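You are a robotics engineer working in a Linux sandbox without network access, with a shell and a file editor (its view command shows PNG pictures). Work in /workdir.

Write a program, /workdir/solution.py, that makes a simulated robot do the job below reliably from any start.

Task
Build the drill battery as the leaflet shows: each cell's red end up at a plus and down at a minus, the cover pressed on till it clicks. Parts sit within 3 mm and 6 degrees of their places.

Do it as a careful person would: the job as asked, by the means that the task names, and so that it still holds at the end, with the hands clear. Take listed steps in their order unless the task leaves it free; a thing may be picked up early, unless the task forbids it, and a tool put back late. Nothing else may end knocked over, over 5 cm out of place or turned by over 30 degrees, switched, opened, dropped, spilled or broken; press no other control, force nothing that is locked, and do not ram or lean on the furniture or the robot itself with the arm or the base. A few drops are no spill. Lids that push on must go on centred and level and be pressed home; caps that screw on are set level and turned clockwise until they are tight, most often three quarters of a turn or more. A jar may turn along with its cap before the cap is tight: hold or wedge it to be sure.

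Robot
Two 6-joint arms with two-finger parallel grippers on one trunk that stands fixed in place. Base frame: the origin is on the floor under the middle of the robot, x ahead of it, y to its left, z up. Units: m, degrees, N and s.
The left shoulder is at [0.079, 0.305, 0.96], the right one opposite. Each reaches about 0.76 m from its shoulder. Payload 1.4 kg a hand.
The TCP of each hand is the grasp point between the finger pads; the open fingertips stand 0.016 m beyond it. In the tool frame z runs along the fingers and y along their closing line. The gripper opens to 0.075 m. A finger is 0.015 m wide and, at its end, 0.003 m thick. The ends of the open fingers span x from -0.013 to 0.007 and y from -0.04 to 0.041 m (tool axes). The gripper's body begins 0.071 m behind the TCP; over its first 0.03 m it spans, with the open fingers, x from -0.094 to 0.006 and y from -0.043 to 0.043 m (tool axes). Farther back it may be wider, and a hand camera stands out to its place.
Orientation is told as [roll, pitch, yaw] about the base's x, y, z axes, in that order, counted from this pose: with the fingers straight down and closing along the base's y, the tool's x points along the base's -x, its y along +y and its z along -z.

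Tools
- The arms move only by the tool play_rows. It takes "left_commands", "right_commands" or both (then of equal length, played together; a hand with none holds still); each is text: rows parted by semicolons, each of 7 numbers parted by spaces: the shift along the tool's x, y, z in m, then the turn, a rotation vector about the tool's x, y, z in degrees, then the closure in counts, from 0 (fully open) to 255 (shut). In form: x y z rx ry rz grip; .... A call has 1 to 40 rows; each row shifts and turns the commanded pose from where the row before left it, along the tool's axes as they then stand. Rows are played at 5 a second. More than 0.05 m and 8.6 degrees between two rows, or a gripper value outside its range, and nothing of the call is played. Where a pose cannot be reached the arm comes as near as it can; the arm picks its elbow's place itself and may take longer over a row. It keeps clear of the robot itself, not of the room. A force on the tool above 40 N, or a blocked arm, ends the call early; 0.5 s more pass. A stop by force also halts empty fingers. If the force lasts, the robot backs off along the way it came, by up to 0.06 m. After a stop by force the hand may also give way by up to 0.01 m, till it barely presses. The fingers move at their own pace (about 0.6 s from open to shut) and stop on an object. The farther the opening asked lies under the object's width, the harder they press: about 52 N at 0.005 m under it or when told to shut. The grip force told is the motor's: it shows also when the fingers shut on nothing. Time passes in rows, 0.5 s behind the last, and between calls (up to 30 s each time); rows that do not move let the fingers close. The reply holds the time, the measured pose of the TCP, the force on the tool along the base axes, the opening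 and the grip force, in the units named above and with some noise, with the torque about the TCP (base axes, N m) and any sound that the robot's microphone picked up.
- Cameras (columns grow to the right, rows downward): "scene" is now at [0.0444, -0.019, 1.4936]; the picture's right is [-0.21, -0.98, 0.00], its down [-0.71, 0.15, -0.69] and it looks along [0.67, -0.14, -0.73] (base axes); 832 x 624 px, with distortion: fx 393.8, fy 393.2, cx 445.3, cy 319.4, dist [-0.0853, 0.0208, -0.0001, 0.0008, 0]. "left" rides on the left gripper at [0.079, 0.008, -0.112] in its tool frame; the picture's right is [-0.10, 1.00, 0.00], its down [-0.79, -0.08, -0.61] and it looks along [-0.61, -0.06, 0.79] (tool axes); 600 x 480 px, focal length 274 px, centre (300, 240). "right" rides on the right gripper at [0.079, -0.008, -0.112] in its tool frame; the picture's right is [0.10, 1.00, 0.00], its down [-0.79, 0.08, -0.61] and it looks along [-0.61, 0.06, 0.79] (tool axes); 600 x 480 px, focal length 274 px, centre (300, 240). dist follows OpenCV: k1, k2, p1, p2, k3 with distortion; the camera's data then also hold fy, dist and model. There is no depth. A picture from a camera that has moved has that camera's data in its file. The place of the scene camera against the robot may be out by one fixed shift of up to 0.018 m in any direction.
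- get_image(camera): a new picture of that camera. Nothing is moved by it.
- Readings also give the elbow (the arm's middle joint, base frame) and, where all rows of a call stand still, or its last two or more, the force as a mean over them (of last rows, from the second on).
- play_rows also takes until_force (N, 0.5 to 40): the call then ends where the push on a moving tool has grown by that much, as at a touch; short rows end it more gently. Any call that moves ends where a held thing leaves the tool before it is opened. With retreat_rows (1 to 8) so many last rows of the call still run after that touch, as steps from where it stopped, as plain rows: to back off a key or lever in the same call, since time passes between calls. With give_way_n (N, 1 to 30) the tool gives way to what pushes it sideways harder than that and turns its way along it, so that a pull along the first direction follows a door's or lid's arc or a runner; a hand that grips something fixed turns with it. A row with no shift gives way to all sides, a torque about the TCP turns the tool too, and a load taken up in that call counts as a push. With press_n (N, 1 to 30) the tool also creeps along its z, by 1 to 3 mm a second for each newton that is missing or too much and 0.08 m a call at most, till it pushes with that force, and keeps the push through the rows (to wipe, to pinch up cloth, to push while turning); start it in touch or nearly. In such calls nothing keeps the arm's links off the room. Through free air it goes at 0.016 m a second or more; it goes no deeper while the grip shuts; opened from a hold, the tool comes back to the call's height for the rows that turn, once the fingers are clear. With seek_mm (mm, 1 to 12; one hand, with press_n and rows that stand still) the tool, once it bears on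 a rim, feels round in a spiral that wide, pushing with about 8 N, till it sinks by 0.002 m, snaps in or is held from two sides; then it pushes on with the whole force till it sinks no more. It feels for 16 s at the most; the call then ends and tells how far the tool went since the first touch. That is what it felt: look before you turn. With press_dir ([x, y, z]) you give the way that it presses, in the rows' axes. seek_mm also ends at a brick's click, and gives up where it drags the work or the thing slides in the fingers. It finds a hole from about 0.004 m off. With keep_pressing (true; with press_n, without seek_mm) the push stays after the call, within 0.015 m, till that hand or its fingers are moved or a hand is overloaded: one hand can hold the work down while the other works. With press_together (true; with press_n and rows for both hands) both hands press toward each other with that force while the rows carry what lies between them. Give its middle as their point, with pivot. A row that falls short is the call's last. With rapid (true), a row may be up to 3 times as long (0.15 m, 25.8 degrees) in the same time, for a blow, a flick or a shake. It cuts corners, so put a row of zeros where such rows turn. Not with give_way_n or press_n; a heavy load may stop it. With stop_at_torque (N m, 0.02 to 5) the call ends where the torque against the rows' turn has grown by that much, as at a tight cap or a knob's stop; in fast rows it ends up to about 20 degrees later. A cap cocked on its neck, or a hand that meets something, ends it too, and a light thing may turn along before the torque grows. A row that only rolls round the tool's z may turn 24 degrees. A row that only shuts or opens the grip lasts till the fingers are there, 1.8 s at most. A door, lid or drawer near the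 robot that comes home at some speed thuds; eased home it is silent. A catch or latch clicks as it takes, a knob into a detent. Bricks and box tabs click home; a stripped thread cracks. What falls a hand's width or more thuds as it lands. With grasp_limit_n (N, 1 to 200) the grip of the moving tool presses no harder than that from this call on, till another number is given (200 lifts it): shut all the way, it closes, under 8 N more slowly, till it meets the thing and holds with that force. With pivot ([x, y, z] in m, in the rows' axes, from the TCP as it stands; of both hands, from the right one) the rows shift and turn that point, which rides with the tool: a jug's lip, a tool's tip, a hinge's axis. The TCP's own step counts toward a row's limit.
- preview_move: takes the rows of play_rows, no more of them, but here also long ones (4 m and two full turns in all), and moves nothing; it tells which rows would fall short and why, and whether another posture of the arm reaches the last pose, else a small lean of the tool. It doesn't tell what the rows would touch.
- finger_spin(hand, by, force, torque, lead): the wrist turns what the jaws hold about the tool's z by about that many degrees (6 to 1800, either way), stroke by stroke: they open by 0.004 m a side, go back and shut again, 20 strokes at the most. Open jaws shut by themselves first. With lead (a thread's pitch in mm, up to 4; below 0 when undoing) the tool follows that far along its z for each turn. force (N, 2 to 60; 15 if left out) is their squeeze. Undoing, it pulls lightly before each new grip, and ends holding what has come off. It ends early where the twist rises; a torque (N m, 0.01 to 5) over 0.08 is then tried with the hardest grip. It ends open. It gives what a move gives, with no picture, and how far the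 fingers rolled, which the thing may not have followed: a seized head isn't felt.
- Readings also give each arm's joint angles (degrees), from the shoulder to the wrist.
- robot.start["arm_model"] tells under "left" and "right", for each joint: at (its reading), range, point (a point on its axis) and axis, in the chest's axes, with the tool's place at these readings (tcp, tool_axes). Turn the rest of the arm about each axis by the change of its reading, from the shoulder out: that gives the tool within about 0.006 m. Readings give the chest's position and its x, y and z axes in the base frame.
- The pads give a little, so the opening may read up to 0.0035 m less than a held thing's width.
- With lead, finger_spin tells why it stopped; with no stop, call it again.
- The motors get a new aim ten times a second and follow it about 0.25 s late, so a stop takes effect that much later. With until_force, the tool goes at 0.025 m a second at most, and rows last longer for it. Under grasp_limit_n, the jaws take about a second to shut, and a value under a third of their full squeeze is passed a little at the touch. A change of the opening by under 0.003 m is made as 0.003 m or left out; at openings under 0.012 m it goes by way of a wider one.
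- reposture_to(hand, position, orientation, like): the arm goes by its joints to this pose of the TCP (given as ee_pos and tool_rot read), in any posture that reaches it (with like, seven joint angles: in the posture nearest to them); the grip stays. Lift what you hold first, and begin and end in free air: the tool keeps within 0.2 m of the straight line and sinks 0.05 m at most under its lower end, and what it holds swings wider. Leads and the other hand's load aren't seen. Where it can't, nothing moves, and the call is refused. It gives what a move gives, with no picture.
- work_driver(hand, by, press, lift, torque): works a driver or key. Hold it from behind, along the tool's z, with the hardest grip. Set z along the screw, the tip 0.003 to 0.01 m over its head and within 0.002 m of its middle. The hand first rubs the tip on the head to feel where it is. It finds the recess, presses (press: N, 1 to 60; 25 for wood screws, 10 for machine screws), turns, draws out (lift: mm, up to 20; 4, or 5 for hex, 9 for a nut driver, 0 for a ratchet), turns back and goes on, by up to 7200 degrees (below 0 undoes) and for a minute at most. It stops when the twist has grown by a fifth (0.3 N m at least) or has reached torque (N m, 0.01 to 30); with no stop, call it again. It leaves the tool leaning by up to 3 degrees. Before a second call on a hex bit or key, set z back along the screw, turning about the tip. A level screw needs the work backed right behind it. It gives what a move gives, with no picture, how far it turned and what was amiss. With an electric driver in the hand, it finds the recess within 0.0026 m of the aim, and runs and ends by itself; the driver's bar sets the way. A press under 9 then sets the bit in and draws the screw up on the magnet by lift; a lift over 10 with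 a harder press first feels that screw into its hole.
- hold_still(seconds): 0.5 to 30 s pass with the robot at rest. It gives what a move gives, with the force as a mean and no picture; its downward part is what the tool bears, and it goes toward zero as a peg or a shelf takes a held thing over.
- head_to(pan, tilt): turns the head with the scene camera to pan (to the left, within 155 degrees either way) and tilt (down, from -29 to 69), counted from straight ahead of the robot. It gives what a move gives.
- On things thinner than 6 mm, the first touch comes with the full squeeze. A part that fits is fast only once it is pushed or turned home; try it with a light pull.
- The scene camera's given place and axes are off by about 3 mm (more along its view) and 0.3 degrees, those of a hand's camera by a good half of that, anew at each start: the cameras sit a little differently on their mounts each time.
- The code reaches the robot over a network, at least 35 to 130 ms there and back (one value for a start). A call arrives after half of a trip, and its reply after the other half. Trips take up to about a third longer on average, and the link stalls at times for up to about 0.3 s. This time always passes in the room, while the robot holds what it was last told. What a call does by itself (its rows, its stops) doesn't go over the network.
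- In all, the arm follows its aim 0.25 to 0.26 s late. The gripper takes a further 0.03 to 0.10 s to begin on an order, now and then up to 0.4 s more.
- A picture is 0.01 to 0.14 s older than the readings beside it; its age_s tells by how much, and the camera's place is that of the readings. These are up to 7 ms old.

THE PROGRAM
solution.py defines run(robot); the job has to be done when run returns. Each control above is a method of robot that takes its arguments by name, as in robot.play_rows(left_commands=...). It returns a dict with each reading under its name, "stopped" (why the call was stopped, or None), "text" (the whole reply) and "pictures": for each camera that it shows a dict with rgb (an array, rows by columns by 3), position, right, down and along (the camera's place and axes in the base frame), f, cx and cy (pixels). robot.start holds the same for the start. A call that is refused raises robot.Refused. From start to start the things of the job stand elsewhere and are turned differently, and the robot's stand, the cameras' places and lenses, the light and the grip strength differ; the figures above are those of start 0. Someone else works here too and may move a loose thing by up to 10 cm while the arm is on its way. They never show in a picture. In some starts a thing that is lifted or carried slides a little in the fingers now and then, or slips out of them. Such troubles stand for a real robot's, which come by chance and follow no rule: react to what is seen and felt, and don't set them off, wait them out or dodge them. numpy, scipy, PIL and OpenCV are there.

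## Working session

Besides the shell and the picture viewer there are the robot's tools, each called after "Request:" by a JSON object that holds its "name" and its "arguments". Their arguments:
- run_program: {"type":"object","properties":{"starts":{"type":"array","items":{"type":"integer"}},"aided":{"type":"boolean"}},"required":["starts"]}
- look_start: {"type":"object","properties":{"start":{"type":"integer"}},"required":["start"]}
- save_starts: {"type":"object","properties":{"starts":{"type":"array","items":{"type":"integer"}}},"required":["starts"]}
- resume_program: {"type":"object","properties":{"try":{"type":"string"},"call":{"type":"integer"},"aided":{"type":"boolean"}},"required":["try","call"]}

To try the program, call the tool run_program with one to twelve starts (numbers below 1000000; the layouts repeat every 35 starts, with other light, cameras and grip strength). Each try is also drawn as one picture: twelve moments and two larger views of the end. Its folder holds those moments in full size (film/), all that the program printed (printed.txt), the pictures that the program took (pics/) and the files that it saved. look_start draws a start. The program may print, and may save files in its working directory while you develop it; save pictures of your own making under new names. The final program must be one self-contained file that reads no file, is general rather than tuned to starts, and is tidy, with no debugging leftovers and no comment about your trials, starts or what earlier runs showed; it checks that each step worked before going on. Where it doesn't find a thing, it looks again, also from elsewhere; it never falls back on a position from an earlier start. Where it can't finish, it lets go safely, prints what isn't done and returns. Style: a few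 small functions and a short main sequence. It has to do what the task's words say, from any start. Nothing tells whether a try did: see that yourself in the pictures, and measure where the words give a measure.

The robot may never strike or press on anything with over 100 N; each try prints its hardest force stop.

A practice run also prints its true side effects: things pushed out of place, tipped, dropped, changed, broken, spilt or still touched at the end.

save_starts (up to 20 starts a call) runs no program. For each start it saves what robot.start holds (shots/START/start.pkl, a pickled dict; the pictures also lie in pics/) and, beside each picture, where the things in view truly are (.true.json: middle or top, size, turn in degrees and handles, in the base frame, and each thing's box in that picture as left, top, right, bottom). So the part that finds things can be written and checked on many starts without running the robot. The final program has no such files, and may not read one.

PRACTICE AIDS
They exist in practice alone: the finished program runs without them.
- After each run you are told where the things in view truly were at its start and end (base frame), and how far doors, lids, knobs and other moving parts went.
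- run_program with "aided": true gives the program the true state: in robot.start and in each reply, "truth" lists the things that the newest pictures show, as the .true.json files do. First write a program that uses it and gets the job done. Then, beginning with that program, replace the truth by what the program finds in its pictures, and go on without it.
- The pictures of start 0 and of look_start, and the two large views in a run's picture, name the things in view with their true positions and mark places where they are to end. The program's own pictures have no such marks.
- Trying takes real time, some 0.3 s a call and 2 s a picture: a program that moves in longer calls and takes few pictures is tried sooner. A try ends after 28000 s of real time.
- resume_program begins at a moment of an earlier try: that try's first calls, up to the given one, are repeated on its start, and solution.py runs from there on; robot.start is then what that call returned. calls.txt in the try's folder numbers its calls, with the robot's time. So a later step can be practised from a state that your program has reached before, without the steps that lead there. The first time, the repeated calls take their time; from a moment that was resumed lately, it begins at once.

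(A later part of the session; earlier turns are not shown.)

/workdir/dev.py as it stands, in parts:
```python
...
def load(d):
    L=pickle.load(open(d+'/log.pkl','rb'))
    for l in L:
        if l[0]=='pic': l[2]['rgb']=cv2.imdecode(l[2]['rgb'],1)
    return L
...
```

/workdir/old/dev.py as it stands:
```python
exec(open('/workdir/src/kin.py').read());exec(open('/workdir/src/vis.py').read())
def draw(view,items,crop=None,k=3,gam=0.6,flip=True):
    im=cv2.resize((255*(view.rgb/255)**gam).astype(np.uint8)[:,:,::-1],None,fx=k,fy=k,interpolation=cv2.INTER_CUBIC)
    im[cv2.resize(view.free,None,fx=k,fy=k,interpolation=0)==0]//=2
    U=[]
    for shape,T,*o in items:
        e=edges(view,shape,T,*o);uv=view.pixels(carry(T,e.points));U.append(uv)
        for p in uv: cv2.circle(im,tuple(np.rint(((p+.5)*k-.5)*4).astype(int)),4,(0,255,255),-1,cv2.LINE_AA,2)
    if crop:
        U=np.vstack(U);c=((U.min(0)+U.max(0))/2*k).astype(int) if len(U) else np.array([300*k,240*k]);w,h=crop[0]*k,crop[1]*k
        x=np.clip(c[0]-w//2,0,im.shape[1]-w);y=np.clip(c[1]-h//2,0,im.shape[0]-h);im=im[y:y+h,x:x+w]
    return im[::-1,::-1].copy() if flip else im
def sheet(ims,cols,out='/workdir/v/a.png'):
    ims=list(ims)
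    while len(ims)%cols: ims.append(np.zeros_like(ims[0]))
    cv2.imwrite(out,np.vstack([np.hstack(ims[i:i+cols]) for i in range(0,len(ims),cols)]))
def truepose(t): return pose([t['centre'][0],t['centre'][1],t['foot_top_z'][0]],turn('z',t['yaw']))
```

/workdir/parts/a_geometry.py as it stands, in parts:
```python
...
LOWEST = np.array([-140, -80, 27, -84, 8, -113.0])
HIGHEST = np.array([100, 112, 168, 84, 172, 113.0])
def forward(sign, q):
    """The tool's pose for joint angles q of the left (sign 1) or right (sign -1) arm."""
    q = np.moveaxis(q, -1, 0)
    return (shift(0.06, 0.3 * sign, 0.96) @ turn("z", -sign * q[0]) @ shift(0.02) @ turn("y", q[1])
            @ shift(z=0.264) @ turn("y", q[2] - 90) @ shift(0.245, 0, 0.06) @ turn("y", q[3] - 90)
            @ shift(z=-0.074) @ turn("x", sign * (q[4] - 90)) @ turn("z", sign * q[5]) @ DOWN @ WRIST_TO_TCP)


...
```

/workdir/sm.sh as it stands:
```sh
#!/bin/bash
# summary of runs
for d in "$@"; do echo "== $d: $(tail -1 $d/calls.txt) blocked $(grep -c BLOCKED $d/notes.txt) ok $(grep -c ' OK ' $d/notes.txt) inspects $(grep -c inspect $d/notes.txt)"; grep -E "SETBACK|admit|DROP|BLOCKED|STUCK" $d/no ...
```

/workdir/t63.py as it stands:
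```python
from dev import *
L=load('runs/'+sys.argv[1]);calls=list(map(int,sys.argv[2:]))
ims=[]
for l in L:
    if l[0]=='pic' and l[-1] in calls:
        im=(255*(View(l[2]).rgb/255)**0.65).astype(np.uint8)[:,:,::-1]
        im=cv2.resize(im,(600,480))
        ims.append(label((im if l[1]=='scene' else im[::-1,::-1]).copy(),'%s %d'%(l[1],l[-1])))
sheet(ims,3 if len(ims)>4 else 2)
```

Request:
{"name": "run_program", "arguments": {"starts": [22,57,92], "aided": true}}

```text
start 22: the program ran to its end; ended at 683 s after 376 calls; force stops 1, the hardest at 40 N; side effects: none; picture: runs/032_start22/film.png
truly, at the start (base frame, m): battery case middle [0.427, -0.039, 0.771], turned -136.0 degrees; battery cell middle [0.495, 0.309, 0.761], turned -43.0 degrees; battery cell middle [0.425, 0.18, 0.765], turned 90.0 degrees; battery cell middle [0.425, 0.125, 0.765], turned 90.0 degrees; battery cell middle [0.677, 0.193, 0.761], turned -18.0 degrees; battery cell middle [0.558, 0.143, 0.761], turned -12.0 degrees; battery cell middle [0.392, -0.305, 0.765], turned 94.0 degrees; battery cell middle [0.396, -0.36, 0.765], turned 94.0 degrees; battery cell middle [0.4, -0.414, 0.765], turned 94.0 degrees; battery cell middle [0.452, -0.301, 0.765], turned 94.0 degrees; battery cell middle [0.528, -0.306, 0.761], turned 100.0 degrees; link board middle [0.344, 0.195, 0.765], turned -90.0 degrees; battery cover middle [0.308, -0.283, 0.77], turned -82.0 degrees; cell block middle [0.426, -0.358, 0.748], turned -86.0 degrees; cell block middle [0.455, 0.18, 0.748], turned -90.0 degrees; hand crank middle [0.49, 0.611, 0.79], turned 90.0 degrees
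truly, at the end (base frame, m): battery case middle [0.415, -0.037, 0.771], turned -74.0 degrees; battery cell middle [0.416, -0.088, 0.768], turned -19.0 degrees; battery cell middle [0.403, -0.041, 0.768], turned 152.0 degrees; battery cell middle [0.41, -0.064, 0.768], turned 164.0 degrees; battery cell middle [0.397, -0.017, 0.768], turned 155.0 degrees; battery cell middle [0.389, 0.008, 0.768], turned 160.0 degrees; link board middle [0.415, -0.037, 0.815], turned -74.0 degrees; battery cover middle [0.415, -0.037, 0.796], turned -74.0 degrees; punch box middle [0.23, -0.64, 0.748], turned -4.0 degrees; cell block middle [0.425, -0.358, 0.748], turned -86.0 degrees; small grindstone middle [0.39, 0.675, 0.748], turned -90.0 degrees; brown mailer left inner wall middle [0.248, -0.742, 0.741], turned to -0.0 degrees (shut 90.0, open 0.0); hand crank middle [0.49, 0.611, 0.79], turned 90.0 degrees; brown mailer left wall top middle [0.248, -0.774, 0.741], turned to -0.0 degrees (shut 90.0, open 0.0); tool rest middle [0.49, 0.692, 0.786], turned -90.0 degrees; brown mailer left outer wall middle [0.248, -0.807, 0.741], turned to -0.0 degrees (shut 90.0, open 0.0)
truly, parts that move: brown mailer left inner wall turns from 90 (shut) to 0 (open) degrees: -0 at the start, -0 to -0 on the way, -0 at the end; brown mailer left wall top turns from 90 (shut) to 0 (open) degrees: -0 at the start, -0 to -0 on the way, -0 at the end; brown mailer left outer wall turns from 90 (shut) to 0 (open) degrees: -0 at the start, -0 to -0 on the way, -0 at the end

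start 57: the program ran to its end; ended at 667 s after 356 calls; force stops 0; side effects: none; picture: runs/032_start57/film.png
truly, at the start (base frame, m): battery case middle [0.427, -0.039, 0.771], turned -136.0 degrees; battery cell middle [0.495, 0.309, 0.761], turned -43.0 degrees; battery cell middle [0.425, 0.18, 0.765], turned 90.0 degrees; battery cell middle [0.425, 0.125, 0.765], turned 90.0 degrees; battery cell middle [0.677, 0.193, 0.761], turned -18.0 degrees; battery cell middle [0.558, 0.143, 0.761], turned -12.0 degrees; battery cell middle [0.392, -0.305, 0.765], turned 94.0 degrees; battery cell middle [0.396, -0.36, 0.765], turned 94.0 degrees; battery cell middle [0.4, -0.414, 0.765], turned 94.0 degrees; battery cell middle [0.452, -0.301, 0.765], turned 94.0 degrees; battery cell middle [0.528, -0.306, 0.761], turned 100.0 degrees; link board middle [0.344, 0.195, 0.765], turned -90.0 degrees; battery cover middle [0.308, -0.283, 0.77], turned -82.0 degrees; cell block middle [0.426, -0.358, 0.748], turned -86.0 degrees; cell block middle [0.455, 0.18, 0.748], turned -90.0 degrees; hand crank middle [0.49, 0.611, 0.79], turned 90.0 degrees
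truly, at the end (base frame, m): battery case middle [0.414, -0.038, 0.771], turned -75.0 degrees; battery cell middle [0.408, -0.065, 0.768], turned 102.0 degrees; battery cell middle [0.415, -0.09, 0.768], turned 3.0 degrees; battery cell middle [0.401, -0.041, 0.768], turned -149.0 degrees; battery cell middle [0.395, -0.017, 0.768], turned 155.0 degrees; battery cell middle [0.388, 0.007, 0.768], turned 161.0 degrees; link board middle [0.413, -0.037, 0.815], turned -74.0 degrees; battery cover middle [0.414, -0.038, 0.796], turned -75.0 degrees; punch box middle [0.23, -0.64, 0.748], turned -4.0 degrees; cell block middle [0.425, -0.358, 0.748], turned -86.0 degrees; small grindstone middle [0.39, 0.675, 0.748], turned -90.0 degrees; brown mailer left inner wall middle [0.248, -0.742, 0.741], turned to -0.0 degrees (shut 90.0, open 0.0); hand crank middle [0.49, 0.611, 0.79], turned 90.0 degrees; brown mailer left wall top middle [0.248, -0.774, 0.741], turned to -0.0 degrees (shut 90.0, open 0.0); tool rest middle [0.49, 0.692, 0.786], turned -90.0 degrees; brown mailer left outer wall middle [0.248, -0.807, 0.741], turned to -0.0 degrees (shut 90.0, open 0.0)
truly, parts that move: brown mailer left inner wall turns from 90 (shut) to 0 (open) degrees: -0 at the start, -0 to -0 on the way, -0 at the end; brown mailer left wall top turns from 90 (shut) to 0 (open) degrees: -0 at the start, -0 to -0 on the way, -0 at the end; brown mailer left outer wall turns from 90 (shut) to 0 (open) degrees: -0 at the start, -0 to -0 on the way, -0 at the end

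start 92: the program ran to its end; ended at 703 s after 378 calls; force stops 0; side effects: none; picture: runs/032_start92/film.png
truly, at the start (base frame, m): battery case middle [0.427, -0.039, 0.771], turned -136.0 degrees; battery cell middle [0.495, 0.309, 0.761], turned -43.0 degrees; battery cell middle [0.425, 0.18, 0.765], turned 90.0 degrees; battery cell middle [0.425, 0.125, 0.765], turned 90.0 degrees; battery cell middle [0.677, 0.193, 0.761], turned -18.0 degrees; battery cell middle [0.558, 0.143, 0.761], turned -12.0 degrees; battery cell middle [0.392, -0.305, 0.765], turned 94.0 degrees; battery cell middle [0.396, -0.36, 0.765], turned 94.0 degrees; battery cell middle [0.4, -0.414, 0.765], turned 94.0 degrees; battery cell middle [0.452, -0.301, 0.765], turned 94.0 degrees; battery cell middle [0.528, -0.306, 0.761], turned 100.0 degrees; link board middle [0.344, 0.195, 0.765], turned -90.0 degrees; battery cover middle [0.308, -0.283, 0.77], turned -82.0 degrees; cell block middle [0.426, -0.358, 0.748], turned -86.0 degrees; cell block middle [0.455, 0.18, 0.748], turned -90.0 degrees; hand crank middle [0.49, 0.611, 0.79], turned 90.0 degrees
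truly, at the end (base frame, m): battery case middle [0.416, -0.04, 0.771], turned -74.0 degrees; battery cell middle [0.417, -0.091, 0.768], turned 14.0 degrees; battery cell middle [0.404, -0.043, 0.768], turned 168.0 degrees; battery cell middle [0.41, -0.068, 0.768], turned 66.0 degrees; battery cell middle [0.397, -0.02, 0.768], turned 157.0 degrees; battery cell middle [0.39, 0.005, 0.768], turned 162.0 degrees; link board middle [0.416, -0.04, 0.815], turned -74.0 degrees; battery cover middle [0.416, -0.04, 0.796], turned -74.0 degrees; punch box middle [0.23, -0.64, 0.748], turned -4.0 degrees; cell block middle [0.425, -0.357, 0.748], turned -86.0 degrees; small grindstone middle [0.39, 0.675, 0.748], turned -90.0 degrees; brown mailer left inner wall middle [0.248, -0.742, 0.741], turned to -0.0 degrees (shut 90.0, open 0.0); hand crank middle [0.49, 0.611, 0.79], turned 90.0 degrees; brown mailer left wall top middle [0.248, -0.774, 0.741], turned to -0.0 degrees (shut 90.0, open 0.0); tool rest middle [0.49, 0.692, 0.786], turned -90.0 degrees; brown mailer left outer wall middle [0.248, -0.807, 0.741], turned to -0.0 degrees (shut 90.0, open 0.0)
truly, parts that move: brown mailer left inner wall turns from 90 (shut) to 0 (open) degrees: -0 at the start, -0 to -0 on the way, -0 at the end; brown mailer left wall top turns from 90 (shut) to 0 (open) degrees: -0 at the start, -0 to -0 on the way, -0 at the end; brown mailer left outer wall turns from 90 (shut) to 0 (open) degrees: -0 at the start, -0 to -0 on the way, -0 at the end
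```

```bash
cd /workdir && N=20 ./sm.sh runs/032*; for r in runs/032*; do echo "=== $r"; awk '/== take/ && /67[0-9]|68[0-9]|66[0-9]/{p=22} p>0{print; p--}' $r/notes.txt | cut -c1-200 | head -60; done; grep -B12 -A6 "TEXT force\|TEXT.*force" runs/032_start22/notes.txt | cut -c1-250 | head -60
```

```text
== runs/032_start22: 376 683.4 s play_rows blocked 1 ok 23 inspects 12
[269 477] SETBACK the left arm stopped in row 8 (left hand): the force on the tool passed its limit at 40 N (the readings are from after the stop); th
[370 664] edge 0.008 BLOCKED [ 0.2 -0.1  5.5 -1.   0.2  0.3] [1.3, 0.8, 7.2]
== runs/032_start57: 356 666.7 s play_rows blocked 0 ok 24 inspects 12
[48 126] SETBACK the case is not where it was
== runs/032_start92: 378 703.0 s play_rows blocked 0 ok 24 inspects 12
[236 416] SETBACK the right arm stopped in row 6 (right hand): the held thing left the tool; the commanded pose is now the measured one
[287 532] SETBACK the fingers do not get down to the cell with its red end up
=== runs/032_start22
[264 458] == take cell with its red end up left cost 2.6 0.022 tilt 45 [676.3 193.5 742.   -0.   -0.  -30. ] [415.4 -89.2 762.5   0.2  -0.2 -30.1]
[264 458] travel right arch 0 gap 0.038 [-50.  -5. 103.  72.  90.   0.]
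[266 468] travel left arch 0 gap 0.017 [  6.  55.  61.  19.  71. -14.]
[268 474] sight end up 0.76 [44.5 33.2 -6.4  0.1  0.1  0. ]
[269 477] TEXT stopped in row 8 (left hand): the force on the tool passed its limit at 40 N (the readings are from after the stop); the commanded pose is now the measured one ['stops so far: 1, the ha
[269 477] SETBACK the left arm stopped in row 8 (left hand): the force on the tool passed its limit at 40 N (the readings are from after the stop); the commanded pose is now the measured one
[271 482] TEXT None ['stops so far: 1, the hardest at 40 N']
[271 482] travel left arch 0 gap 0.020 [-50.  -5. 103.  72.  90.   0.]
[272 488] TEXT None ['stops so far: 1, the hardest at 40 N']
[274 489] chart case 0.77 [414.7 -38.6 743.    0.    0.  -74.4]
[274 489] chart link board 0.84 [342.3 198.  740.    0.    0.  -89.6]
[274 489] chart cover 0.79 [ 306.5 -286.1  740.     0.     0.   -82.5]
[274 489] survey 0 [('case', [415.0, -39.0]), (' board', [342.0, 198.0]), ('cover', [306.0, -286.0]), ('eaflet', [600.0, -59.0]), ('mat', [456.0, -65.0]), (' block', [423.0, -359.0]), (' block', [454.
[274 489] == take cell with its red end up left cost 2.8 0.022 tilt 55 [733.3 197.4 742.    0.    0.  -30. ] [484.9  42.7 743.    0.    0.  -30.3]
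[275 503] travel left arch 0 gap 0.019 [  4.  65.  47.  13.  67. -12.]
[276 508] TEXT None ['stops so far: 1, the hardest at 40 N']
[277 508] sight end up 0.73 [-3.3  1.5 -6.7  0.1  0.1  0. ]
[278 511] TEXT None ['stops so far: 1, the hardest at 40 N']
[279 511] sight end up 0.60 [-1.8  0.2 -0.3  0.1  0.  -0. ]
[280 513] TEXT None ['stops so far: 1, the hardest at 40 N']
[280 513] reach [-1.6  0.9 -1.9 -0.1  0.  -0.1]
[280 513] grasp [-1.6  0.9 -1.9 -0.1  0.  -0.1]
=== runs/032_start57
[262 501] == take cell with its red end up left cost 2.6 0.022 tilt 45 [670.5 196.1 742.   -0.   -0.  -45. ] [412.1 -86.4 762.5   0.3  -0.4 -30.4]
[262 501] travel right arch 0 gap 0.041 [-50.  -5. 103.  72.  90.   0.]
[264 510] travel left arch 0 gap 0.018 [  4.  61.  51.  29.  60. -29.]
[266 515] sight end up 0.77 [ 0.7  1.2 -5.  -0.   0.1 -0. ]
[268 518] sight end up 0.71 [-0.5  0.4 -0.2 -0.   0.1 -0. ]
[269 520] reach [ 0.9 -1.  -0.8  0.2  0.1 -0.1]
[269 520] grasp [ 0.9 -1.  -0.8  0.2  0.1 -0.1]
[270 521] width 0.021
[272 523] swung 0.57 against 0.45
[272 523] held end up 0.57 [-1.9 -1.1 -0.7  0.1  4.1 -0. ]
[272 523] travel left arch 30 gap 0.011 [ 52.  30. 106.  -5. 104.  16.]
[274 529] held end up 0.51 [ 0.   0.  -0.1 -0.1 -0.1 -0. ]
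[274 529] rough 0.85
[274 529] sight case 0.56 [ 3.5 -6.6  3.5 -0.6 -1.   2.3]
[276 534] held end up 0.47 [ 0.   0.  -0.  -0.  -0.1 -0. ]
[276 534] sight case 0.56 [ 0.1 -0.1  0.   0.  -0.  -0.1]
[276 534] aim [-3.3  2.6 -3.6  0.3  0.7  0.1]
[278 537] held end up 0.48 [-0.   0.   0.   0.  -0.1  0. ]
[278 537] sight case 0.56 [ 0.3  0.5  0.4 -0.  -0.1  0.2]
[278 537] aim [-3.2  1.2 -3.7 -0.3  0.4  0.5]
[280 541] edge 0.043 OK [-5.3  0.7 33.7 -0.3  0.5  0.5] [1.3, -0.6, 3.8]
[281 541] held end up 0.49 [-0.   0.1  0.1  0.1 -0.1  0. ]
=== runs/032_start92
[280 513] == take cell with its red end up left cost 2.6 0.022 tilt 45 [665.9 186.7 742.   -0.   -0.  -15. ] [410.2 -93.4 762.7   0.1   0.1 -29.9]
[280 513] travel right arch 0 gap 0.037 [-50.  -5. 103.  72.  90.   0.]
[282 521] travel left arch 0 gap 0.016 [ 9. 52. 67. 13. 83. -1.]
[284 527] sight end up 0.77 [ 4.4  4.9 -4.   0.1  0.1 -0. ]
[286 529] sight end up 0.73 [-1.2  0.1 -0.2  0.1  0.1  0. ]
[287 532] reach [-26.3   0.1  -7.6  -0.1  -3.8   0.2]
[287 532] SETBACK the fingers do not get down to the cell with its red end up
[289 535] travel left arch 0 gap 0.014 [-50.  -5. 103.  72.  90.   0.]
[292 542] chart case 0.83 [408.3 -43.3 743.    0.    0.  -74.3]
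[292 542] chart link board 0.9 [337.9 191.3 740.    0.    0.  -89.8]
[292 542] chart cover 0.81 [ 299.8 -285.6  740.     0.     0.   -82.2]
[292 542] survey 0 [('case', [408.0, -43.0]), (' board', [338.0, 191.0]), ('cover', [300.0, -286.0]), ('eaflet', [584.0, -66.0]), ('mat', [447.0, -69.0]), (' block', [416.0, -359.0]), (' block', [449.
[292 542] == take cell with its red end up left cost 2.7 0.022 tilt 45 [667.5 187.9 742.    0.    0.  -45. ] [409.9 -94.8 762.8   0.    0.  -29.3]
[293 556] travel left arch 0 gap 0.015 [  4.  61.  50.  30.  60. -28.]
[295 561] sight end up 0.78 [ 1.9  2.  -5.3  0.1  0.1 -0. ]
[297 563] sight end up 0.74 [-1.3 -0.3  0.2  0.   0.1  0. ]
[298 565] reach [-0.8 -0.8 -0.5  0.2  0.4 -0. ]
[298 565] grasp [-0.8 -0.8 -0.5  0.2  0.4 -0. ]
[299 566] width 0.0208
[301 568] held end up 0.48 [-3.1 -0.4  0.5  0.2  0.1 -0. ]
[301 568] travel left arch 30 gap 0.019 [ 53.  36.  91.  13. 114.  33.]
[303 575] held end up 0.53 [ 0.  -0.1 -0.2 -0.   0.2  0. ]
[303 575] rough 0.85
[303 575] sight case 0.55 [ 6.1 -4.2  3.4  0.1 -1.   0.5]
[305 580] held end up 0.49 [-0.   0.  -0.  -0.   0.1  0. ]
[305 580] sight case 0.53 [-0.1 -0.4 -0.1 -0.  -0.   0.1]
[305 580] aim [-0.9  0.7 -2.   0.4  0.8 -0.2]
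[307 584] edge 0.043 OK [-3.5  2.4 31.8  0.8  1.3 -0.1] [-0.7, -0.2, 4.4]
[308 584] held end up 0.50 [ 0.  0. -0. -0. -0.  0.]
[308 584] sight case 0.53 [-0.2  1.  -0.1 -0.   0.   0.1]
[308 584] aim [-4.1  2.9  1.2  1.2  1.7 -0.2]
[312 588] held end up 0.47 [-0.  -0.   0.   0.1  0.1 -0. ]
[312 588] sight case 0.52 [-0.1  0.5  0.6 -0.   0.   0.1]
[312 588] aim [-1.2  0.4 -3.1  0.3  1.1  0.6]
[257 447] aim [-0.2 -1.5 -0.7 -0.4 -0.5  1.2]
[259 451] held d down 0.38 [ 0.1 -0.1 -0.1 -0.1 -0.1 -0. ]
[259 451] sight case 0.50 [0.1 0.4 0.1 0.  0.  0.2]
[259 451] aim [-0.3  0.3 -0.9  0.2 -0.6 -0.5]
[261 456] edge 0.0258 OK [-2.3  0.7 16.3  0.1 -0.7 -0.6] [0.2, 0.5, 3.8]
[264 458] rough 0.82
[264 458] sight case 0.49 [ 0.3 -0.3 -0.3  0.2 -0.1 -0.1]
[264 458] inspect d down [0.8  0.38 0.48 0.12]
[264 458] == take cell with its red end up left cost 2.6 0.022 tilt 45 [676.3 193.5 742.   -0.   -0.  -30. ] [415.4 -89.2 762.5   0.2  -0.2 -30.1]
[264 458] travel right arch 0 gap 0.038 [-50.  -5. 103.  72.  90.   0.]
[266 468] travel left arch 0 gap 0.017 [  6.  55.  61.  19.  71. -14.]
[268 474] sight end up 0.76 [44.5 33.2 -6.4  0.1  0.1  0. ]
[269 477] TEXT stopped in row 8 (left hand): the force on the tool passed its limit at 40 N (the readings are from after the stop); the commanded pose is now the measured one ['stops so far: 1, the hardest at 40 N', 'stopped in row 8 (left hand): the
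[269 477] SETBACK the left arm stopped in row 8 (left hand): the force on the tool passed its limit at 40 N (the readings are from after the stop); the commanded pose is now the measured one
[271 482] TEXT None ['stops so far: 1, the hardest at 40 N']
[271 482] travel left arch 0 gap 0.020 [-50.  -5. 103.  72.  90.   0.]
[272 488] TEXT None ['stops so far: 1, the hardest at 40 N']
[274 489] chart case 0.77 [414.7 -38.6 743.    0.    0.  -74.4]
[274 489] chart link board 0.84 [342.3 198.  740.    0.    0.  -89.6]
```

```bash
cd /workdir && cat dev.py | head -60; cat parts/b_shapes.py; python t63.py 032_start22 267 268 274 277 279 283; sed -n '/^\[280 513\] grasp/,+40p' runs/032_start22/notes.txt | grep -v TEXT | cut -c1-200
```

```text
import pickle,sys,glob,os,json,time
for _f in sorted(glob.glob('/workdir/parts/[a-y]_*.py')): exec(compile(open(_f).read(),_f,'exec'))
np.set_printoptions(precision=4,suppress=True,linewidth=170)
def draw(view,items,crop=None,k=3,gam=0.6,flip=True,gap=0.002):
    im=cv2.resize((255*(view.rgb/255)**gam).astype(np.uint8)[:,:,::-1],None,fx=k,fy=k,interpolation=cv2.INTER_CUBIC)
    m=cv2.resize(view.free,None,fx=k,fy=k,interpolation=0)==0
    im[m]=im[m]*[1,.7,.7]
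    U=[]
    for shape,T,*o in items:
        e=visible_edges(view,shape,T,o[0] if o else (),gap);uv=view.pixels(carry(T,e.points));U.append(uv)
        for p in uv: cv2.circle(im,tuple(np.rint(((p+.5)*k-.5)*4).astype(int)),3 if k>1 else 1,(0,255,255),-1,cv2.LINE_AA,2)
    if crop:
        U=np.vstack(U) if U else [];c=((U.min(0)+U.max(0))/2*k).astype(int) if len(U) else np.array([300*k,240*k],int);w,h=int(crop[0]*k),int(crop[1]*k)
        x=np.clip(c[0]-w//2,0,im.shape[1]-w);y=np.clip(c[1]-h//2,0,im.shape[0]-h);im=im[y:y+h,x:x+w]
    return im[::-1,::-1].copy() if flip else im
def label(im,t): cv2.putText(im,str(t),(4,16),0,0.5,(0,255,255),1,cv2.LINE_AA);return im
def sheet(ims,cols,out='/workdir/v/a.png'):
    ims=list(ims)
    while len(ims)%cols: ims.append(np.zeros_like(ims[0]))
    cv2.imwrite(out,np.vstack([np.hstack(ims[i:i+cols]) for i in range(0,len(ims),cols)]))
def truepose(t): return shift(t['centre'][0],t['centre'][1],t['foot_top_z'][0])@turn('z',t['yaw'] if t['name']!='battery cell' else 0)
def readpose(r,side): return pose(r[side+'_ee_pos'],Rotation.from_euler('xyz',r[side+'_tool_rot'],degrees=True))@DOWN
def mm(T): t=twist(T);return np.r_[t[:3]*1000,np.degrees(t[3:])].round(1)
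def load(d):
    L=pickle.load(open(d+'/log.pkl','rb'))
    for l in L:
        if l[0]=='pic': l[2]['rgb']=cv2.imdecode(l[2]['rgb'],1)
    return L
def surveys(): return sorted(glob.glob('/workdir/runs/008_*')+glob.glob('/workdir/runs/009_*'),key=lambda d:int(d.split('start')[1]))
class FakeRobot:
    def __init__(s,k=0): s.start=pickle.load(open(f'/workdir/shots/{k}/start.pkl','rb'))
KINDS={k.name:k for k in (BLOCK,CASE,BOARD,COVER,MAT,LEAFLET,PLUS_CELL,MINUS_CELL)}
def tilt_of(p): return round(float(np.degrees(np.arccos(-p.grasp[2,2]))*np.sign(-p.grasp[2,0] or 1)*-1))
def note(*a): pass
def keep(*a): pass
def trace(*a): pass
def fits(L,tags=('sight','held')):
    out=[];pic=None
    for l in L:
        if l[0]=='pic': pic=l
        if l[0] in tags:
            out.append(dict(tag=l[0],thing=l[1],arm=l[2],free=l[3],fit=Fit(*l[4]),rough=Fit(*l[5]),prior=l[6],call=l[-1],pic=pic[2],truth=pic[3]))
    return out
def view_of(f):
    v=View(f['pic']);v.free=np.unpackbits(f['free']).reshape(v.free.shape);return v
def thing_of(f):
    t=Thing(KINDS[f['thing']['kind']],f['thing']['pose']);t.parts=[(KINDS[k],s) for k,s in f['thing']['parts']];return t
# ---------------------------------------------------------------- shapes

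Solid = namedtuple("Solid", "round frame half colour")

BLACK, PIT, GREY, SILVER = (36, 36, 40), (12, 12, 14), (65, 66, 70), (190, 190, 198)
WHITE, RED, GREEN, ORANGE = (190, 190, 195), (165, 35, 30), (22, 90, 38), (180, 80, 35)
BEIGE, SLATE, WOOD, UNKNOWN = (200, 198, 180), (85, 88, 110), (102, 85, 70), (0, 0, 0)


def box(x, y, z, colour=UNKNOWN):
    low, high = np.array([x, y, z]).T / 1000
    return Solid(False, shift(*(low + high) / 2), np.abs(high - low) / 2, colour)


def rod(x, y, z, width, colour=UNKNOWN, lying=0):
    frame = shift(*np.array([x, y, np.mean(z)]) / 1000) @ turn("x", lying)
    return Solid(True, frame, np.array([width, width, z[1] - z[0]]) / 2000, colour)


def placed(shape, T):
    return [solid._replace(frame=T @ solid.frame) for solid in shape]


def corners(shape):
    signs = np.array(list(product((1, -1), repeat=3)))
    return np.vstack([carry(solid.frame, signs * solid.half) for solid in shape])


def lattice(solid):
    """Points all over a solid's box, 25 mm apart at most."""
    return carry(solid.frame, list(product(*[np.linspace(-h, h, int(h / 0.0125) + 2) for h in solid.half])))


def distance(points, solid):
    """How far each point lies outside the solid."""
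    local = np.abs((points - solid.frame[:3, 3]) @ solid.frame[:3, :3])
    if solid.round:
        local[..., 0], local[..., 1] = np.hypot(local[..., 0], local[..., 1]), -1
    over = local - solid.half
    return norm(over.clip(0), axis=-1) + over.max(-1).clip(None, 0)


BENCH, BLOCK_HEIGHT = 0.74, 0.016
CELL_LENGTH, FLOOR, LEDGE = 0.043, 0.004, 0.0226
CENTRE = shift(z=CELL_LENGTH / 2)
FLIP = CENTRE @ turn("x", 180) @ inv(CENTRE)
LYING = shift(z=0.0112) @ turn("y", 90) @ inv(CENTRE)

Pocket = namedtuple("Pocket", "x y plus")
ROWS = [[Pocket(25 * k, 12.4 * side, (k % 2 == 0) == (side < 0)) for k in range(-2, 3)] for side in (1, -1)]


def case_shape():
    """The red post stands at -x, the white one at +x."""
    shape = [box((-61.9, 61.9), (-24.7, 24.7), (0, 3.7), PIT), box((-61.9, 61.9), (-0.6, 0.6), (0, 28.8), PIT),
             rod(-68, 0, (29.8, 54.5), 8, RED), rod(68, 0, (29.8, 54.5), 5, (250, 250, 250))]
    shape += [box((x - 0.6, x + 0.6), (-24.7, 24.7), (0, 28.8), PIT) for x in (-37.5, -12.5, 12.5, 37.5)]
    for s in (1, -1):
        shape += [box((-77, 77), (s * 24.7, s * 30), (0, 22.6), BLACK),
                  box((s * 61.9, s * 77), (-30, 30), (0, 22.6), BLACK),
                  box((-74.2, 74.2), (s * 24.7, s * 27), (22.6, 29.8), BLACK),
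                  box((s * 61.9, s * 74.2), (-27, 27), (22.6, 29.8), BLACK),
                  box((-61.9, 61.9), (s * 24.69, s * 24.7), (0, 29.79), PIT),
                  box((s * 61.89, s * 61.9), (-24.7, 24.7), (0, 29.79), PIT)]
    for x, y, plus in ROWS[0] + ROWS[1]:
        shape += [rod(x, 30.4 * np.sign(y), (13.4, 13.5), 14, RED if plus else WHITE, lying=90),
                  rod(x, y, (3.75, 3.85), 18, (110, 20, 20) if plus else GREY)]
    return shape


def cell_shape():
    return [rod(0, 0, (0, 0.1), 19.6, SILVER), rod(0, 0, (1.4, 34.8), 22.4, GREEN),
            rod(0, 0, (34.8, 41.4), 22.7, RED), rod(0, 0, (41.4, 41.5), 22.4, GREEN),
            rod(0, 0, (42.8, 42.9), 19.7, (215, 70, 62)), rod(0, 0, (42.9, 43), 8, SILVER)]


def board_shape():
    shape = [box((-73.5, 73.5), (-24.8, 24.8), (0, 2), ORANGE), box((-35.6, -14.4), (-7.6, 7.6), (2, 48.7), BLACK),
             rod(-68, 0, (2, 2.1), 9.2, (70, 58, 45)), rod(68, 0, (2, 2.1), 6.2, (70, 58, 45))]
    shape += [box((x - 4, x + 4), (-17, 17), (2, 2.1), WHITE) for x in (-50, 0, 25, 50)]
    return shape + [box((-31, -19), (s * 7.6, s * 8.1), (32.6, 46.6), (200, 130, 30)) for s in (1, -1)]


def cover_shape():
    return [box((-77, 77), (-30, 30), (0, 37), BEIGE), box((-41, -9), (-13, 13), (37, 59.8), BEIGE),
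            box((-37.2, -12.8), (-9.1, 9.1), (59.8, 59.9), (70, 68, 55)), box((4, 64), (-17, 17), (37, 37.1), SLATE)]


def block_shape():
    holes = [rod(x, y, (16, 16.1), 25, (50, 38, 30)) for x, y in ((-27, -55), (-27, 0), (-27, 55), (27, 0), (27, 55))]
    return [box((-55, 55), (-80, 80), (0, 16), (100, 76, 58))] + holes


def leaflet_shape():
    """The leaning sheet with its drawings; the origin lies in the middle of its front foot."""
    drawings = [(170, 217, 106, 195), (162, 227, 6, 96), (167, 223, -93, -4), (157, 230, -192, -104),
                (22, 97, 105, 195), (27, 120, -45, 93), (41, 97, -195, -57)]
    sheet = [box((0, 302), (-210, 210), (-2, 0), (170, 160, 150))]
    return placed(sheet + [box(d[:2], d[2:], (0, 1), GREY) for d in drawings], turn("y", -60))


Kind = namedtuple("Kind", "name shape hull")
PLUS_CELL = Kind("cell with its red end up", cell_shape(), [rod(0, 0, (0, 43), 22)])
MINUS_CELL = Kind("cell with its red end down", placed(cell_shape(), FLIP), PLUS_CELL.hull)
CASE = Kind("case", case_shape(),
            [box((-77, 77), (-30, 30), (0, 30)), rod(-68, 0, (0, 56), 8), rod(68, 0, (0, 56), 5)])
BOARD = Kind("link board", board_shape(),
             [box((-73.5, 73.5), (-25, 25), (0, 2)), box((-35.6, -14.4), (-7.7, 7.7), (2, 50))])
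COVER = Kind("cover", cover_shape(),
             [box((-77, 77), (-30, 30), (0, 37)), box((-41, -9), (-13, 13), (37, 60))])
MAT = Kind("mat",
           [box((-75, 75), (-130, 130), (0, 3), (70, 95, 120)), box((-100, 100), (-150, 150), (-1, 0), WOOD)], [])
BLOCK = Kind("cell block", block_shape(), [box((-55, 55), (-80, 80), (0, 14))])
LEAFLET = Kind("leaflet", leaflet_shape(), placed([box((25, 305), (-215, 215), (-90, 5))], turn("y", -60)))
CELLS = (PLUS_CELL, MINUS_CELL)
SOCKET = rod(0, 0, (0, 13), 23.5)
PLATFORM = box((-300, 155), (-450, 450), (700, 900))

FINGER = np.array([(7, 0, 16), (7, 3, 16), (-8, 0, 16), (-8, 3, 16), (8, 0, -60), (8, 22, -52), (4, 26, -70),
                   (-68, 0, -70), (-68, 8, -70), (-68, 0, -36), (-68, 8, -36)]) / 1000


def fingers(width):
    """The corners of both fingers in the tool's frame."""
    return [(FINGER + [0, width / 2, 0]) * [1, side, 1] for side in (1, -1)]


PALM = np.array(list(product((-0.094, 0.012), (-0.055, 0.055), (-0.062, -0.1))))
[280 513] grasp [-1.6  0.9 -1.9 -0.1  0.  -0.1]
[281 514] width 0.0208
[283 516] held end up 0.49 [ 1.1  0.8 -0.7 -0.2  0.   0. ]
[283 516] travel left arch 30 gap 0.011 [ 31.  24. 123. -25.  89.   4.]
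[285 523] held end up 0.41 [-0.  -0.2 -0.  -0.   0.   0. ]
[288 529] set down [ 2.2 -0.3 -1.4 -0.2 -0.8  0.1]
[290 532] == take cell with its red end up left cost 1.4 0.022 tilt 20 [486.7  41.3 741.6  -0.4  -0.7 -30.2] [416.3 -90.1 762.8   0.    0.  -44.4]
[290 532] travel left arch 0 gap 0.023 [31. 42. 75. 39. 88.  4.]
[292 536] sight end up 0.74 [ 2.9  0.9 -1.4 -0.   0.1  0. ]
[294 538] sight end up 0.78 [-1.9 -1.2  1.   0.   0.1  0. ]
[295 540] reach [-1.3 -0.4 -1.5  0.1 -0.1 -0.2]
[295 540] grasp [-1.3 -0.4 -1.5  0.1 -0.1 -0.2]
[296 542] width 0.0209
[298 544] held end up 0.68 [-1.7  0.   0.8  0.8  0.2 -0. ]
[298 544] travel left arch 3 gap 0.021 [48. 51. 56. 51. 93. 22.]
[300 548] held end up 0.63 [ 0.   0.1 -0.1  0.2  0.1 -0. ]
[300 548] rough 0.81
[300 548] sight case 0.53 [ 1.  -0.2  0.7  0.6 -0.5 -0.1]
[302 552] held end up 0.64 [ 0.1 -0.  -0.2 -0.   0.2 -0. ]
[302 552] sight case 0.53 [ 0.8  0.3  1.2 -0.  -0.   0. ]
[302 552] aim [-1.6  0.9 -5.4  0.   1.   0.1]
[304 557] edge 0.043 OK [-4.   1.1 32.9 -0.1  0.7  0. ] [2.0, -1.3, 2.9]
[305 557] held end up 0.67 [ 0.1 -0.1 -0.2 -0.   0.2 -0. ]
[305 557] sight case 0.52 [-1.2 -0.4 -1.8 -0.   0.  -0. ]
```

View /workdir/v/a.png

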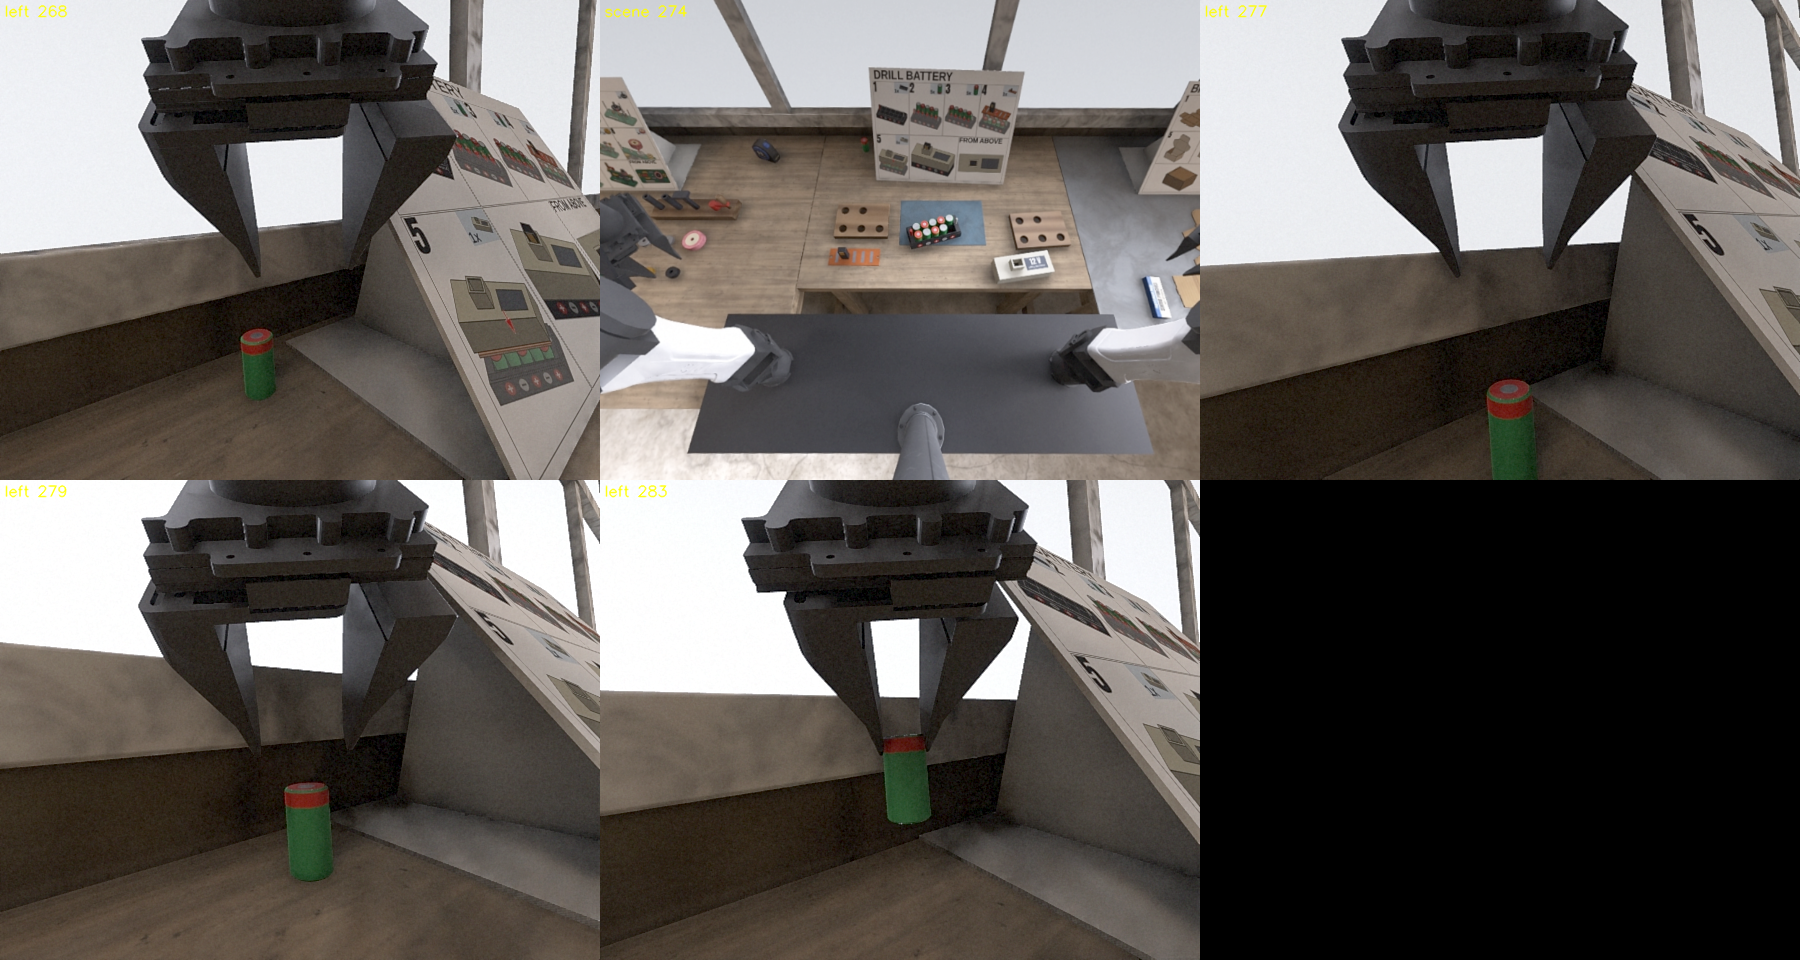

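```bash
cd /workdir && cat > t71.py <<'E'
from dev import *
L=load('runs/'+sys.argv[1]);a,b=int(sys.argv[2]),int(sys.argv[3])
for l in L:
    if a<=l[-1]<=b:
        if l[0]=='play':
            s=1 if l[1]=='left' else -1
            print(l[-1],l[1],'q',l[2].round(1),'aim',l[3].round(1),'F',l[4],'M',l[5],'tcp',forward(s,l[2])[:3,3].round(4))
        if l[0]=='sight': print(l[-1],'errors',(l[2]['errors']*np.repeat([1,1000],6)).round(1))
        if l[0]=='pic' and l[3] and len(sys.argv)>4:
            for t in l[3]:
                if any(n in t['name'] for n in sys.argv[4:]): print('   ',l[-1],t['name'],t['centre'],t.get('yaw'),t.get('size'))
print(LOWEST,HIGHEST)
E
python t71.py 032_start22 266 283 leaflet; python t71.py 032_start92 282 298;  python t63.py 032_start92 284 286 292 295 297 301
```

```text
267 left q [  5.9  55.1  60.5  19.9  71.1 -13.6] aim [  6.5  56.9  59.4  17.8  69.8 -14.7] F [-15.1, 2.5, -0.4] M [0.0, 0.19, 0.15] tcp [0.6697 0.1926 0.8619]
    268 leaflet [0.684, -0.065, 0.873] -90.0 [0.42, 0.193, 0.265]
268 errors [ 0.1  1.1  0.1  1.3  2.3 -3.7  4.3 -5.4  0.8  1.3  1.9 -0.5]
269 left q [  4.1  86.3  17.3  37.3  67.1 -15.5] aim [  4.1  86.3  17.3  37.3  67.1 -15.5] F [-0.2, 0.1, -2.3] M [0.0, 0.17, 0.01] tcp [0.7035 0.1995 0.7714]
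271 left q [  4.1  75.8  25.4  50.8  66.9 -15.9] aim [  4.1  73.5  25.9  52.2  66.8 -15.8] F [6.6, -0.5, -3.1] M [-0.02, -0.12, -0.01] tcp [0.6539 0.2028 0.812 ]
272 left q [-49.8  -4.7 102.6  72.   90.    0.1] aim [-50.5  -6.2 103.9  73.1  91.    1. ] F [4.3, 2.9, 2.7] M [0.03, -0.13, -0.1] tcp [0.2202 0.4896 1.0047]
276 left q [  4.   64.7  48.2  12.3  66.7 -12. ] aim [  4.4  67.   46.3  11.1  65.4 -13. ] F [-17.4, 1.7, 1.5] M [0.0, 0.25, 0.14] tcp [0.7257 0.1963 0.8649]
    277 leaflet [0.692, -0.065, 0.873] -92.0 [0.42, 0.193, 0.265]
277 errors [ 0.1  1.1  0.1  1.3  2.3 -3.7  4.3 -5.4  0.8  1.3  1.9 -0.5]
278 left q [  3.6  68.   51.1   6.5  66.3 -12.2] aim [  3.   69.8  52.1   4.9  65.1 -13.1] F [1.2, -0.5, 4.3] M [0.03, 0.19, 0.14] tcp [0.7252 0.1998 0.8236]
    279 leaflet [0.692, -0.065, 0.873] -92.0 [0.42, 0.193, 0.265]
279 errors [ 0.2  1.1  0.2  1.2  2.3 -3.6  4.6 -4.9  1.4  1.1  2.  -0. ]
280 left q [  3.4  70.5  52.4   2.6  66.3 -12.2] aim [  2.9  72.7  53.1   1.   65.9 -12.5] F [-0.4, -0.3, 3.7] M [0.04, 0.16, 0.1] tcp [0.7246 0.2021 0.7967]
281 left q [  3.5  70.3  52.8   2.   66.4 -12.2] aim [  3.2  71.   52.6   2.   65.9 -12.5] F [6.7, 0.0, 0.7] M [0.03, 0.19, 0.06] tcp [0.7252 0.2011 0.7981]
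282 left q [  3.5  65.7  50.   10.9  66.3 -12.2] aim [  3.3  62.3  49.3  11.3  65.9 -12.4] F [-2.4, 0.5, -5.9] M [-0.06, -0.17, 0.07] tcp [0.7218 0.2012 0.8455]
    283 leaflet [0.692, -0.065, 0.873] -92.0 [0.42, 0.193, 0.265]
[-140.  -80.   27.  -84.    8. -113.] [100. 112. 168.  84. 172. 113.]
283 left q [ 8.6 52.4 67.4 13.4 83.5 -0.8] aim [ 9.1 54.  66.3 11.6 82.3 -1.8] F [-12.6, 2.8, 1.5] M [0.04, 0.16, 0.13] tcp [0.6662 0.19   0.8555]
284 errors [ 0.3  0.9  0.2  1.1  2.3 -3.5 -1.8 -9.   4.4  2.   1.4 -0.7]
285 left q [ 8.1 56.4 67.3  9.  82.9 -1.1] aim [ 7.5 58.5 66.3  7.1 82.1 -2.2] F [-15.2, 1.9, 3.3] M [0.02, 0.08, 0.11] tcp [0.6738 0.1925 0.8253]
286 errors [ 0.4  0.9  0.2  1.   2.3 -3.3 -2.5 -8.4  4.4  1.7  1.4 -0.8]
287 left q [ 8.2 58.2 68.4  2.6 83.  -1.2] aim [ 8.  61.5 69.8  2.9 84.4 -2.2] F [0.6, 0.0, 6.7] M [-0.26, 0.0, -0.07] tcp [0.6854 0.191  0.8159]
289 left q [ 8.1 53.5 63.3 12.5 82.8 -1.1] aim [ 8.1 50.7 62.7 13.7 83.2 -1.3] F [-0.7, 0.2, -4.7] M [-0.06, -0.16, -0.03] tcp [0.6856 0.1904 0.8738]
290 left q [-50.1  -4.6 103.1  71.8  90.   -0.1] aim [-50.6  -6.1 104.1  73.2  91.2   1. ] F [5.8, 5.3, 2.9] M [0.07, -0.14, -0.1] tcp [0.2186 0.4895 1.0021]
294 left q [  3.6  60.6  50.1  30.4  60.3 -28.2] aim [  4.2  62.5  48.9  28.6  59.  -29.3] F [-16.6, 1.5, 0.2] M [0.06, 0.2, 0.14] tcp [0.6685 0.1968 0.8563]
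295 errors [ 0.5  0.9  0.3  1.   2.4 -3.1 -3.1 -7.9  4.7  1.4  1.4 -0.8]
296 left q [  3.6  64.2  52.1  24.6  60.  -28.3] aim [  3.8  66.1  52.8  23.2  59.  -29.3] F [2.0, 0.4, 3.9] M [0.08, 0.22, 0.14] tcp [0.6727 0.1958 0.8188]
297 errors [ 0.5  0.9  0.2  1.   2.4 -3.  -3.8 -7.7  4.5  1.1  1.4 -0.7]
298 left q [  3.6  66.8  52.9  21.5  60.1 -28.5] aim [  3.8  68.4  54.8  18.9  59.7 -29.4] F [0.8, 0.1, 4.0] M [-0.05, 0.21, 0.12] tcp [0.673  0.1962 0.7923]
[-140.  -80.   27.  -84.    8. -113.] [100. 112. 168.  84. 172. 113.]
```

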